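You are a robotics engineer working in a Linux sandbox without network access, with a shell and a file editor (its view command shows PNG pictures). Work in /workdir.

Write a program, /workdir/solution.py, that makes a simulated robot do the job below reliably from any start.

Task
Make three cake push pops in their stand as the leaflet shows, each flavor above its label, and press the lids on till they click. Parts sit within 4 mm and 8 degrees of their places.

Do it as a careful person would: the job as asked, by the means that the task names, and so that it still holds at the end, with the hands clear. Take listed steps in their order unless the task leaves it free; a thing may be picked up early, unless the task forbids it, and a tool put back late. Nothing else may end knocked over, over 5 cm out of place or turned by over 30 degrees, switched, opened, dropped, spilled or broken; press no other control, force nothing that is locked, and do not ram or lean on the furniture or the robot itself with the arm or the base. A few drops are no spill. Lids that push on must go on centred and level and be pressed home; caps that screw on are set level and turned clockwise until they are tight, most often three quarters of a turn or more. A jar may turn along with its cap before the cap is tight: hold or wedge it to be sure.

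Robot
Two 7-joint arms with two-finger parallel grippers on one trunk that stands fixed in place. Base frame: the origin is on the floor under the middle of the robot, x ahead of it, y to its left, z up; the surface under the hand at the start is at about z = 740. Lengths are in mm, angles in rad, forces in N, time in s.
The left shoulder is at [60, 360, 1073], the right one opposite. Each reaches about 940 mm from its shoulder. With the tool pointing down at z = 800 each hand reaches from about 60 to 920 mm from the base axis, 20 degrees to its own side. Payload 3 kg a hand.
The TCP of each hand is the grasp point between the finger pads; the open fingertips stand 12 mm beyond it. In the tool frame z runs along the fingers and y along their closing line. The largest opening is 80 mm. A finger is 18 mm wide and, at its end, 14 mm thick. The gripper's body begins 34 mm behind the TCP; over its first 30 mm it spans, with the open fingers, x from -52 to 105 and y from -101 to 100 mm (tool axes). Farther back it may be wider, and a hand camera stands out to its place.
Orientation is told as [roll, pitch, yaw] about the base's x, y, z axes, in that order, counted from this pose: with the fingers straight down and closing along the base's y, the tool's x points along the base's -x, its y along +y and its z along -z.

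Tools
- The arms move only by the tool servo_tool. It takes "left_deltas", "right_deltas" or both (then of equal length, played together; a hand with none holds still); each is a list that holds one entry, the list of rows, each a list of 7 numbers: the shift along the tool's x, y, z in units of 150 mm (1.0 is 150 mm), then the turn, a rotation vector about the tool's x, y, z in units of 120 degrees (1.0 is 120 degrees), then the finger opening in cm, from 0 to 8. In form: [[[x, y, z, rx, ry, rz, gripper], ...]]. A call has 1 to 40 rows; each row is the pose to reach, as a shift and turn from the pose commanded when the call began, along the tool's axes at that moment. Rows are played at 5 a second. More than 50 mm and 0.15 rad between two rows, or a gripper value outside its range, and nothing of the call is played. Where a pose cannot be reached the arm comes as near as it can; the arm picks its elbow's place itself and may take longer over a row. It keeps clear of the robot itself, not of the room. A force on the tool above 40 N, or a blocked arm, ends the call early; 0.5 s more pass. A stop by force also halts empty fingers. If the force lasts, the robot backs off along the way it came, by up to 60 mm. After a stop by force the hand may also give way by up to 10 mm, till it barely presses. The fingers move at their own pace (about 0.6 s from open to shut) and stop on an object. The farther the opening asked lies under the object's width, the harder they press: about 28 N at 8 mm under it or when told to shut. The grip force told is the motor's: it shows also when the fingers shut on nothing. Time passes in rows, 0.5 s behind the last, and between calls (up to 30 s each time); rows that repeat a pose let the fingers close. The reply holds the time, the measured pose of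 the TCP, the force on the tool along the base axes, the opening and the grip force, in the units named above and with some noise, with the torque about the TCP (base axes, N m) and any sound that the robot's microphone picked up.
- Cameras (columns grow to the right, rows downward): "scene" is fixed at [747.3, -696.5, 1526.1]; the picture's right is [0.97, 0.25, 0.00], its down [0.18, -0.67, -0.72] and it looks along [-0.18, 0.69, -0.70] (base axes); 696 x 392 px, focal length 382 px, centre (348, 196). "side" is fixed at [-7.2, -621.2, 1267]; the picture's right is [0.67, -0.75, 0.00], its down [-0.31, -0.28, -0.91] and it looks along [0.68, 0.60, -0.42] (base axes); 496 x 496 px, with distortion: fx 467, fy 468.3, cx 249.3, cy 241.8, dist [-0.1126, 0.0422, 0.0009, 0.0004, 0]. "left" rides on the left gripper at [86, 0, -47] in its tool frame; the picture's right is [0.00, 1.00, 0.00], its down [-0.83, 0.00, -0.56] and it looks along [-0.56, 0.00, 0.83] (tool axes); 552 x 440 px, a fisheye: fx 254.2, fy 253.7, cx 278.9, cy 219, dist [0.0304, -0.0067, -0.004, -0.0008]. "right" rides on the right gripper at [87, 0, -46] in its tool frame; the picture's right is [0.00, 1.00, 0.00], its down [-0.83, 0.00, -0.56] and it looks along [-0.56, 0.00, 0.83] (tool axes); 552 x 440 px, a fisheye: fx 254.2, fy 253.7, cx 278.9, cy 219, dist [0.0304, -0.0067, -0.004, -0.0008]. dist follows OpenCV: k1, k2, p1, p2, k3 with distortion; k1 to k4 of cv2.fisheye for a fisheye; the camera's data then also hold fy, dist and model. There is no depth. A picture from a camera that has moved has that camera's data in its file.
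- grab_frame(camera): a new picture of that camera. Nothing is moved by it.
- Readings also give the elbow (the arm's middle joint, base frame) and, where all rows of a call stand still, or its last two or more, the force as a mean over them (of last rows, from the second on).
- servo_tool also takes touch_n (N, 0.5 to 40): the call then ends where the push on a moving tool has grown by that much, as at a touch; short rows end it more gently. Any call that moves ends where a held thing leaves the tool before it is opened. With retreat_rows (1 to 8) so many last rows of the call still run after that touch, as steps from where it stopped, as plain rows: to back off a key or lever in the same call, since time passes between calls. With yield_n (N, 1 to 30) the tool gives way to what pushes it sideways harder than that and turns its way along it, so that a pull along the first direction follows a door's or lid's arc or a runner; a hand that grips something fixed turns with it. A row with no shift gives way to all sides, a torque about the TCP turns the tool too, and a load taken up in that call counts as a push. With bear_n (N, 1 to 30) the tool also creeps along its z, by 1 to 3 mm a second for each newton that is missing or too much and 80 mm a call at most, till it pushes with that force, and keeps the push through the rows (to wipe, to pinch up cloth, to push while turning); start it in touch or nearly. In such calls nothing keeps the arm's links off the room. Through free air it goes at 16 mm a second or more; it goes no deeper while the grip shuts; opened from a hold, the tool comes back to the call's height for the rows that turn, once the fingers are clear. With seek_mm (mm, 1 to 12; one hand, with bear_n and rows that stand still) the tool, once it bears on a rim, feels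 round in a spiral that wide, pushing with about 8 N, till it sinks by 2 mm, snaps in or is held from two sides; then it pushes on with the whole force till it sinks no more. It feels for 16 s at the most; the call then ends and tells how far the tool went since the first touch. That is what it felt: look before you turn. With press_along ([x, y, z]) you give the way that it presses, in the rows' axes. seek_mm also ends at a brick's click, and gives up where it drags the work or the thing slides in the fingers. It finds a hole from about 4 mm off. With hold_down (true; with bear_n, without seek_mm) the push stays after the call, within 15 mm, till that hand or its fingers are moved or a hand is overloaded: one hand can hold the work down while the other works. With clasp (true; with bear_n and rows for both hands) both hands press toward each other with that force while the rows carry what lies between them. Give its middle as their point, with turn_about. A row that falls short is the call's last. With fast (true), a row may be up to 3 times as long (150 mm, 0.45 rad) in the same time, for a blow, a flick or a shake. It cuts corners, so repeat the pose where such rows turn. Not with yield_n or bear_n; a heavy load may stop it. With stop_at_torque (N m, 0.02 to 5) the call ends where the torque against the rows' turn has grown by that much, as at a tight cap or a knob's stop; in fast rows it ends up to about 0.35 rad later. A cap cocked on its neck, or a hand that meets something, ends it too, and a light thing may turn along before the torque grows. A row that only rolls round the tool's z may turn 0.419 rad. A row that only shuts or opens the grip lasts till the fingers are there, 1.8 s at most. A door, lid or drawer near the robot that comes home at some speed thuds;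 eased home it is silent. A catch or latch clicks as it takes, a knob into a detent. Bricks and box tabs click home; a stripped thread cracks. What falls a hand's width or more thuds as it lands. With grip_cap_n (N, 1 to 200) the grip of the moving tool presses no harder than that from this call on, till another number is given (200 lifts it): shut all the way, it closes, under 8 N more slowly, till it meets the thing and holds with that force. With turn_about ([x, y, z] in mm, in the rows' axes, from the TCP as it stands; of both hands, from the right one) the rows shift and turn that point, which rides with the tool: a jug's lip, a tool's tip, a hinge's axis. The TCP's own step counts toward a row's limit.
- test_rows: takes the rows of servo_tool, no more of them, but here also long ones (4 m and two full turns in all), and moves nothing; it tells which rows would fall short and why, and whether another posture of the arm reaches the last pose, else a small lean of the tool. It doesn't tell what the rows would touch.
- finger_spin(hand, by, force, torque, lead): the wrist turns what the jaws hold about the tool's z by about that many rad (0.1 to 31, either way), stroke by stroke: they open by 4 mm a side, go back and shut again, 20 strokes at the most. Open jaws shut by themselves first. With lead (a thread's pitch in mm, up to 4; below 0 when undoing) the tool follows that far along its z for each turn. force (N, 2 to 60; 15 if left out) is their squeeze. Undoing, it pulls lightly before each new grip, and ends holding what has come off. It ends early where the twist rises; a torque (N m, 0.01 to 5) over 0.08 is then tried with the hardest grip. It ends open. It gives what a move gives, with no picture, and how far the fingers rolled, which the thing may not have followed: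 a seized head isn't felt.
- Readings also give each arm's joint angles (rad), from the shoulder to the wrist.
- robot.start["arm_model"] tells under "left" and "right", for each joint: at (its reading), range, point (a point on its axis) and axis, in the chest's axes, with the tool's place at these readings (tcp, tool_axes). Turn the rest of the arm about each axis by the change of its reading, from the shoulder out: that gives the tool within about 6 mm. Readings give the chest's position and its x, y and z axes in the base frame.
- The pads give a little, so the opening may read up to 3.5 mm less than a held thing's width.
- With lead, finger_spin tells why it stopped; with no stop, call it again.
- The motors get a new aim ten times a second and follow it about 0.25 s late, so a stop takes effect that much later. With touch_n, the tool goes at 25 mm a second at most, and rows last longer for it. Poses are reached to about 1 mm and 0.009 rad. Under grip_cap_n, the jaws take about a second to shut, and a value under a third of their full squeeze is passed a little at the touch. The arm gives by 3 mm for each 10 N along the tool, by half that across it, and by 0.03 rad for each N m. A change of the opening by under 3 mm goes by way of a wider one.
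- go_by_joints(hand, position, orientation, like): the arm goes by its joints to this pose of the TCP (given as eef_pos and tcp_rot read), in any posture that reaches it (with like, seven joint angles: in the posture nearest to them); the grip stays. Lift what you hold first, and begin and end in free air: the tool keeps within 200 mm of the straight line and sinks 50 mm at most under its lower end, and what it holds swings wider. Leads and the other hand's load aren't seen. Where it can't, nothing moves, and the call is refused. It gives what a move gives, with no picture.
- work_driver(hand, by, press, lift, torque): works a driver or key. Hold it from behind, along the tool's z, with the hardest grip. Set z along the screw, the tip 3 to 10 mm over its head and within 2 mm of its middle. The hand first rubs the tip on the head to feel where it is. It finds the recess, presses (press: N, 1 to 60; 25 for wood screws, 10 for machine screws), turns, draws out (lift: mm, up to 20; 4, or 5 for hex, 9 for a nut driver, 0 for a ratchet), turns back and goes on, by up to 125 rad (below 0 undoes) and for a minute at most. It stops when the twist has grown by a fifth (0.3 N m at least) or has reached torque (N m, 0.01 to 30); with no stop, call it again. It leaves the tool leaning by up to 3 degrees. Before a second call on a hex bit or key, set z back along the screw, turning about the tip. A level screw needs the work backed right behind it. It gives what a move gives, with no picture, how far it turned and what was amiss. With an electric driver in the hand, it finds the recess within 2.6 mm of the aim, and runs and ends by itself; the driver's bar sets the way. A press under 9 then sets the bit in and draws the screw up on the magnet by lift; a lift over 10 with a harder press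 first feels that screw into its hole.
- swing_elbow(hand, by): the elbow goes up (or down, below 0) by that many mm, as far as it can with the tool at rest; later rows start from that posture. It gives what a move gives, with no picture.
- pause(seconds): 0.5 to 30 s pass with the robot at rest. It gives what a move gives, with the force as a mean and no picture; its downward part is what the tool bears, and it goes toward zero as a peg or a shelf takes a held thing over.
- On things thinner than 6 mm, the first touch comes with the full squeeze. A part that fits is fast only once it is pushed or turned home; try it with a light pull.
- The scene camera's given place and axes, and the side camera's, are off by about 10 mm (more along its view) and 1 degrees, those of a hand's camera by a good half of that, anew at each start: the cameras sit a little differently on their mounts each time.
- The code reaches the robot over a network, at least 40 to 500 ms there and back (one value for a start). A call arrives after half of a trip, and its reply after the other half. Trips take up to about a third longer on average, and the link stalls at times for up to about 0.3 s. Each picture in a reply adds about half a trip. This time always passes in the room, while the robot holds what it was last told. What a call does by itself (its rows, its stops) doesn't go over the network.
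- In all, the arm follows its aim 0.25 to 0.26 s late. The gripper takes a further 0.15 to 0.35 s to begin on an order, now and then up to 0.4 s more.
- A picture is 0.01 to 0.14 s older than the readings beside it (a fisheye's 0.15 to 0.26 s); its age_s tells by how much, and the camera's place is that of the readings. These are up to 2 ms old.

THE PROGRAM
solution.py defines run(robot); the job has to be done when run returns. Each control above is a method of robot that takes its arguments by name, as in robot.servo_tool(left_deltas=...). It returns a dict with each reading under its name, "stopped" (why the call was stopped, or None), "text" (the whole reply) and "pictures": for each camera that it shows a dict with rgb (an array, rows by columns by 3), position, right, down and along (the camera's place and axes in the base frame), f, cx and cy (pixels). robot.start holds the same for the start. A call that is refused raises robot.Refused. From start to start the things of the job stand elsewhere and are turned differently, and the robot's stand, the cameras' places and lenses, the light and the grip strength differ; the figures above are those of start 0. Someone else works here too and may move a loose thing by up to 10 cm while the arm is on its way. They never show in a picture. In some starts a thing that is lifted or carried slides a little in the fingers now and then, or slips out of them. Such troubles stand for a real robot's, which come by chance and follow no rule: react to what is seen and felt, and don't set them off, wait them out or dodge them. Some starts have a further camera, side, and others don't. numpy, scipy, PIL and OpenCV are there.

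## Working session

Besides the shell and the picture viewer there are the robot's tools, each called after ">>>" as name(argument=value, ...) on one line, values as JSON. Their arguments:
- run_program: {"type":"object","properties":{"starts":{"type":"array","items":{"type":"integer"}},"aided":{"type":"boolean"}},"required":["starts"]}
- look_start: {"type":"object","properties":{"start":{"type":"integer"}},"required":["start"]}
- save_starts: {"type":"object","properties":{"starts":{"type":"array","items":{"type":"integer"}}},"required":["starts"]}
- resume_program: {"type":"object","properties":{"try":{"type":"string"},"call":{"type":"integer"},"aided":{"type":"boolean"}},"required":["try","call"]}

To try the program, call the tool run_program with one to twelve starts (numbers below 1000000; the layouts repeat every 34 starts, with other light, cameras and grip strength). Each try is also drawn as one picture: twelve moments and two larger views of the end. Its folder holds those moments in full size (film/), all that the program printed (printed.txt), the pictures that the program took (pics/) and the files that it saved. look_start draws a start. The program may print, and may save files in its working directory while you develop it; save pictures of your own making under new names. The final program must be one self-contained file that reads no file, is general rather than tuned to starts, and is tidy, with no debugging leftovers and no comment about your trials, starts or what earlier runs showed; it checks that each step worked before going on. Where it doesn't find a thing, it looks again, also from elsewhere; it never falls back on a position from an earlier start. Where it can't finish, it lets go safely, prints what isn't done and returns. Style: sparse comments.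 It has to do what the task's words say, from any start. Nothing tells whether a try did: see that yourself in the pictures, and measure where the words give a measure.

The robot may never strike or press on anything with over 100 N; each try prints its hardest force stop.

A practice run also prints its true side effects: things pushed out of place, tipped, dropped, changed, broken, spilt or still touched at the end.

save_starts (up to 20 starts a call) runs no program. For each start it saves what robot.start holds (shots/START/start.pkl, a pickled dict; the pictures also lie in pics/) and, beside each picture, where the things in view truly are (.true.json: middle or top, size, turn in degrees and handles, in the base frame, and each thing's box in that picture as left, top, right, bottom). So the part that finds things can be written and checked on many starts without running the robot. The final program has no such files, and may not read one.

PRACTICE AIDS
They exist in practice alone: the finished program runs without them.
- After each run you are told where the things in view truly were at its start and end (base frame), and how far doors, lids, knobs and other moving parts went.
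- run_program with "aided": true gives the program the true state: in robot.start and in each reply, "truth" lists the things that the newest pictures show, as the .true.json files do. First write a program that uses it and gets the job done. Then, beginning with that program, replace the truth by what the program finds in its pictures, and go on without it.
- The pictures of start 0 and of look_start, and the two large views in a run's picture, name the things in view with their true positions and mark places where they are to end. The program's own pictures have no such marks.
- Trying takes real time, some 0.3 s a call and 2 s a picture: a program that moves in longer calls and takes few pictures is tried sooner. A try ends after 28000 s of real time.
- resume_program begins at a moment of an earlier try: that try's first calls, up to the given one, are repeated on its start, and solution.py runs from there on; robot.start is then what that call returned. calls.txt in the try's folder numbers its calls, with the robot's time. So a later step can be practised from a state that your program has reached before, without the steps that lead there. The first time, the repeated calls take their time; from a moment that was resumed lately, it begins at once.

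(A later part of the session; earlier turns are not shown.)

View /tmp/ends5105.png

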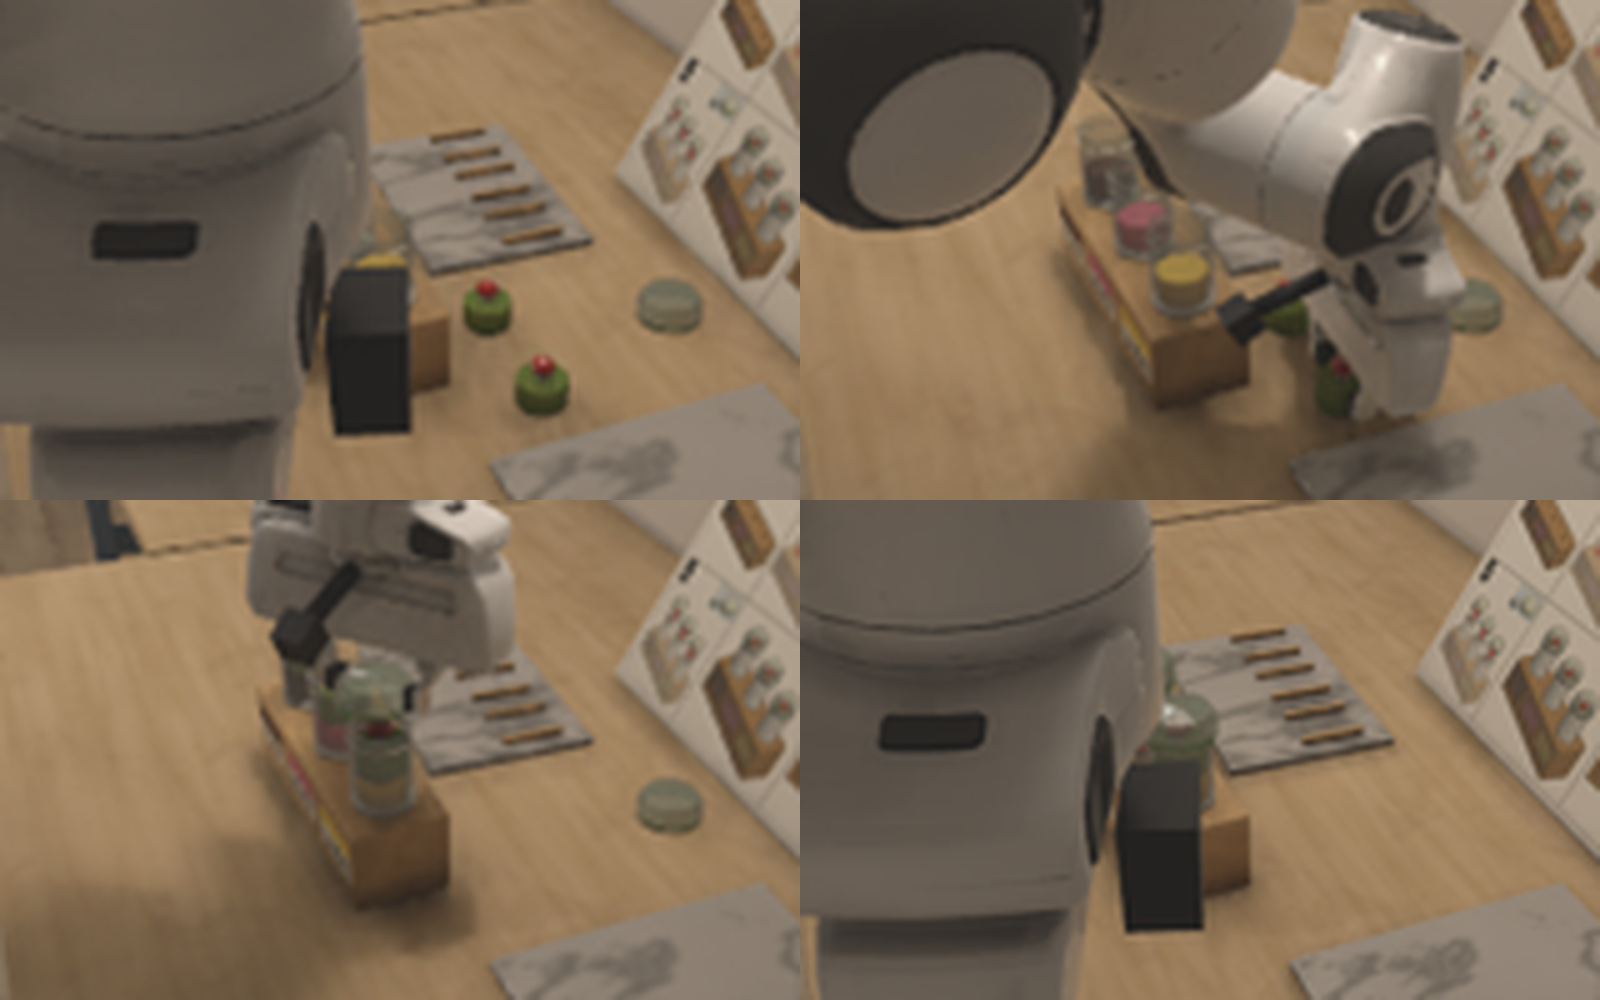

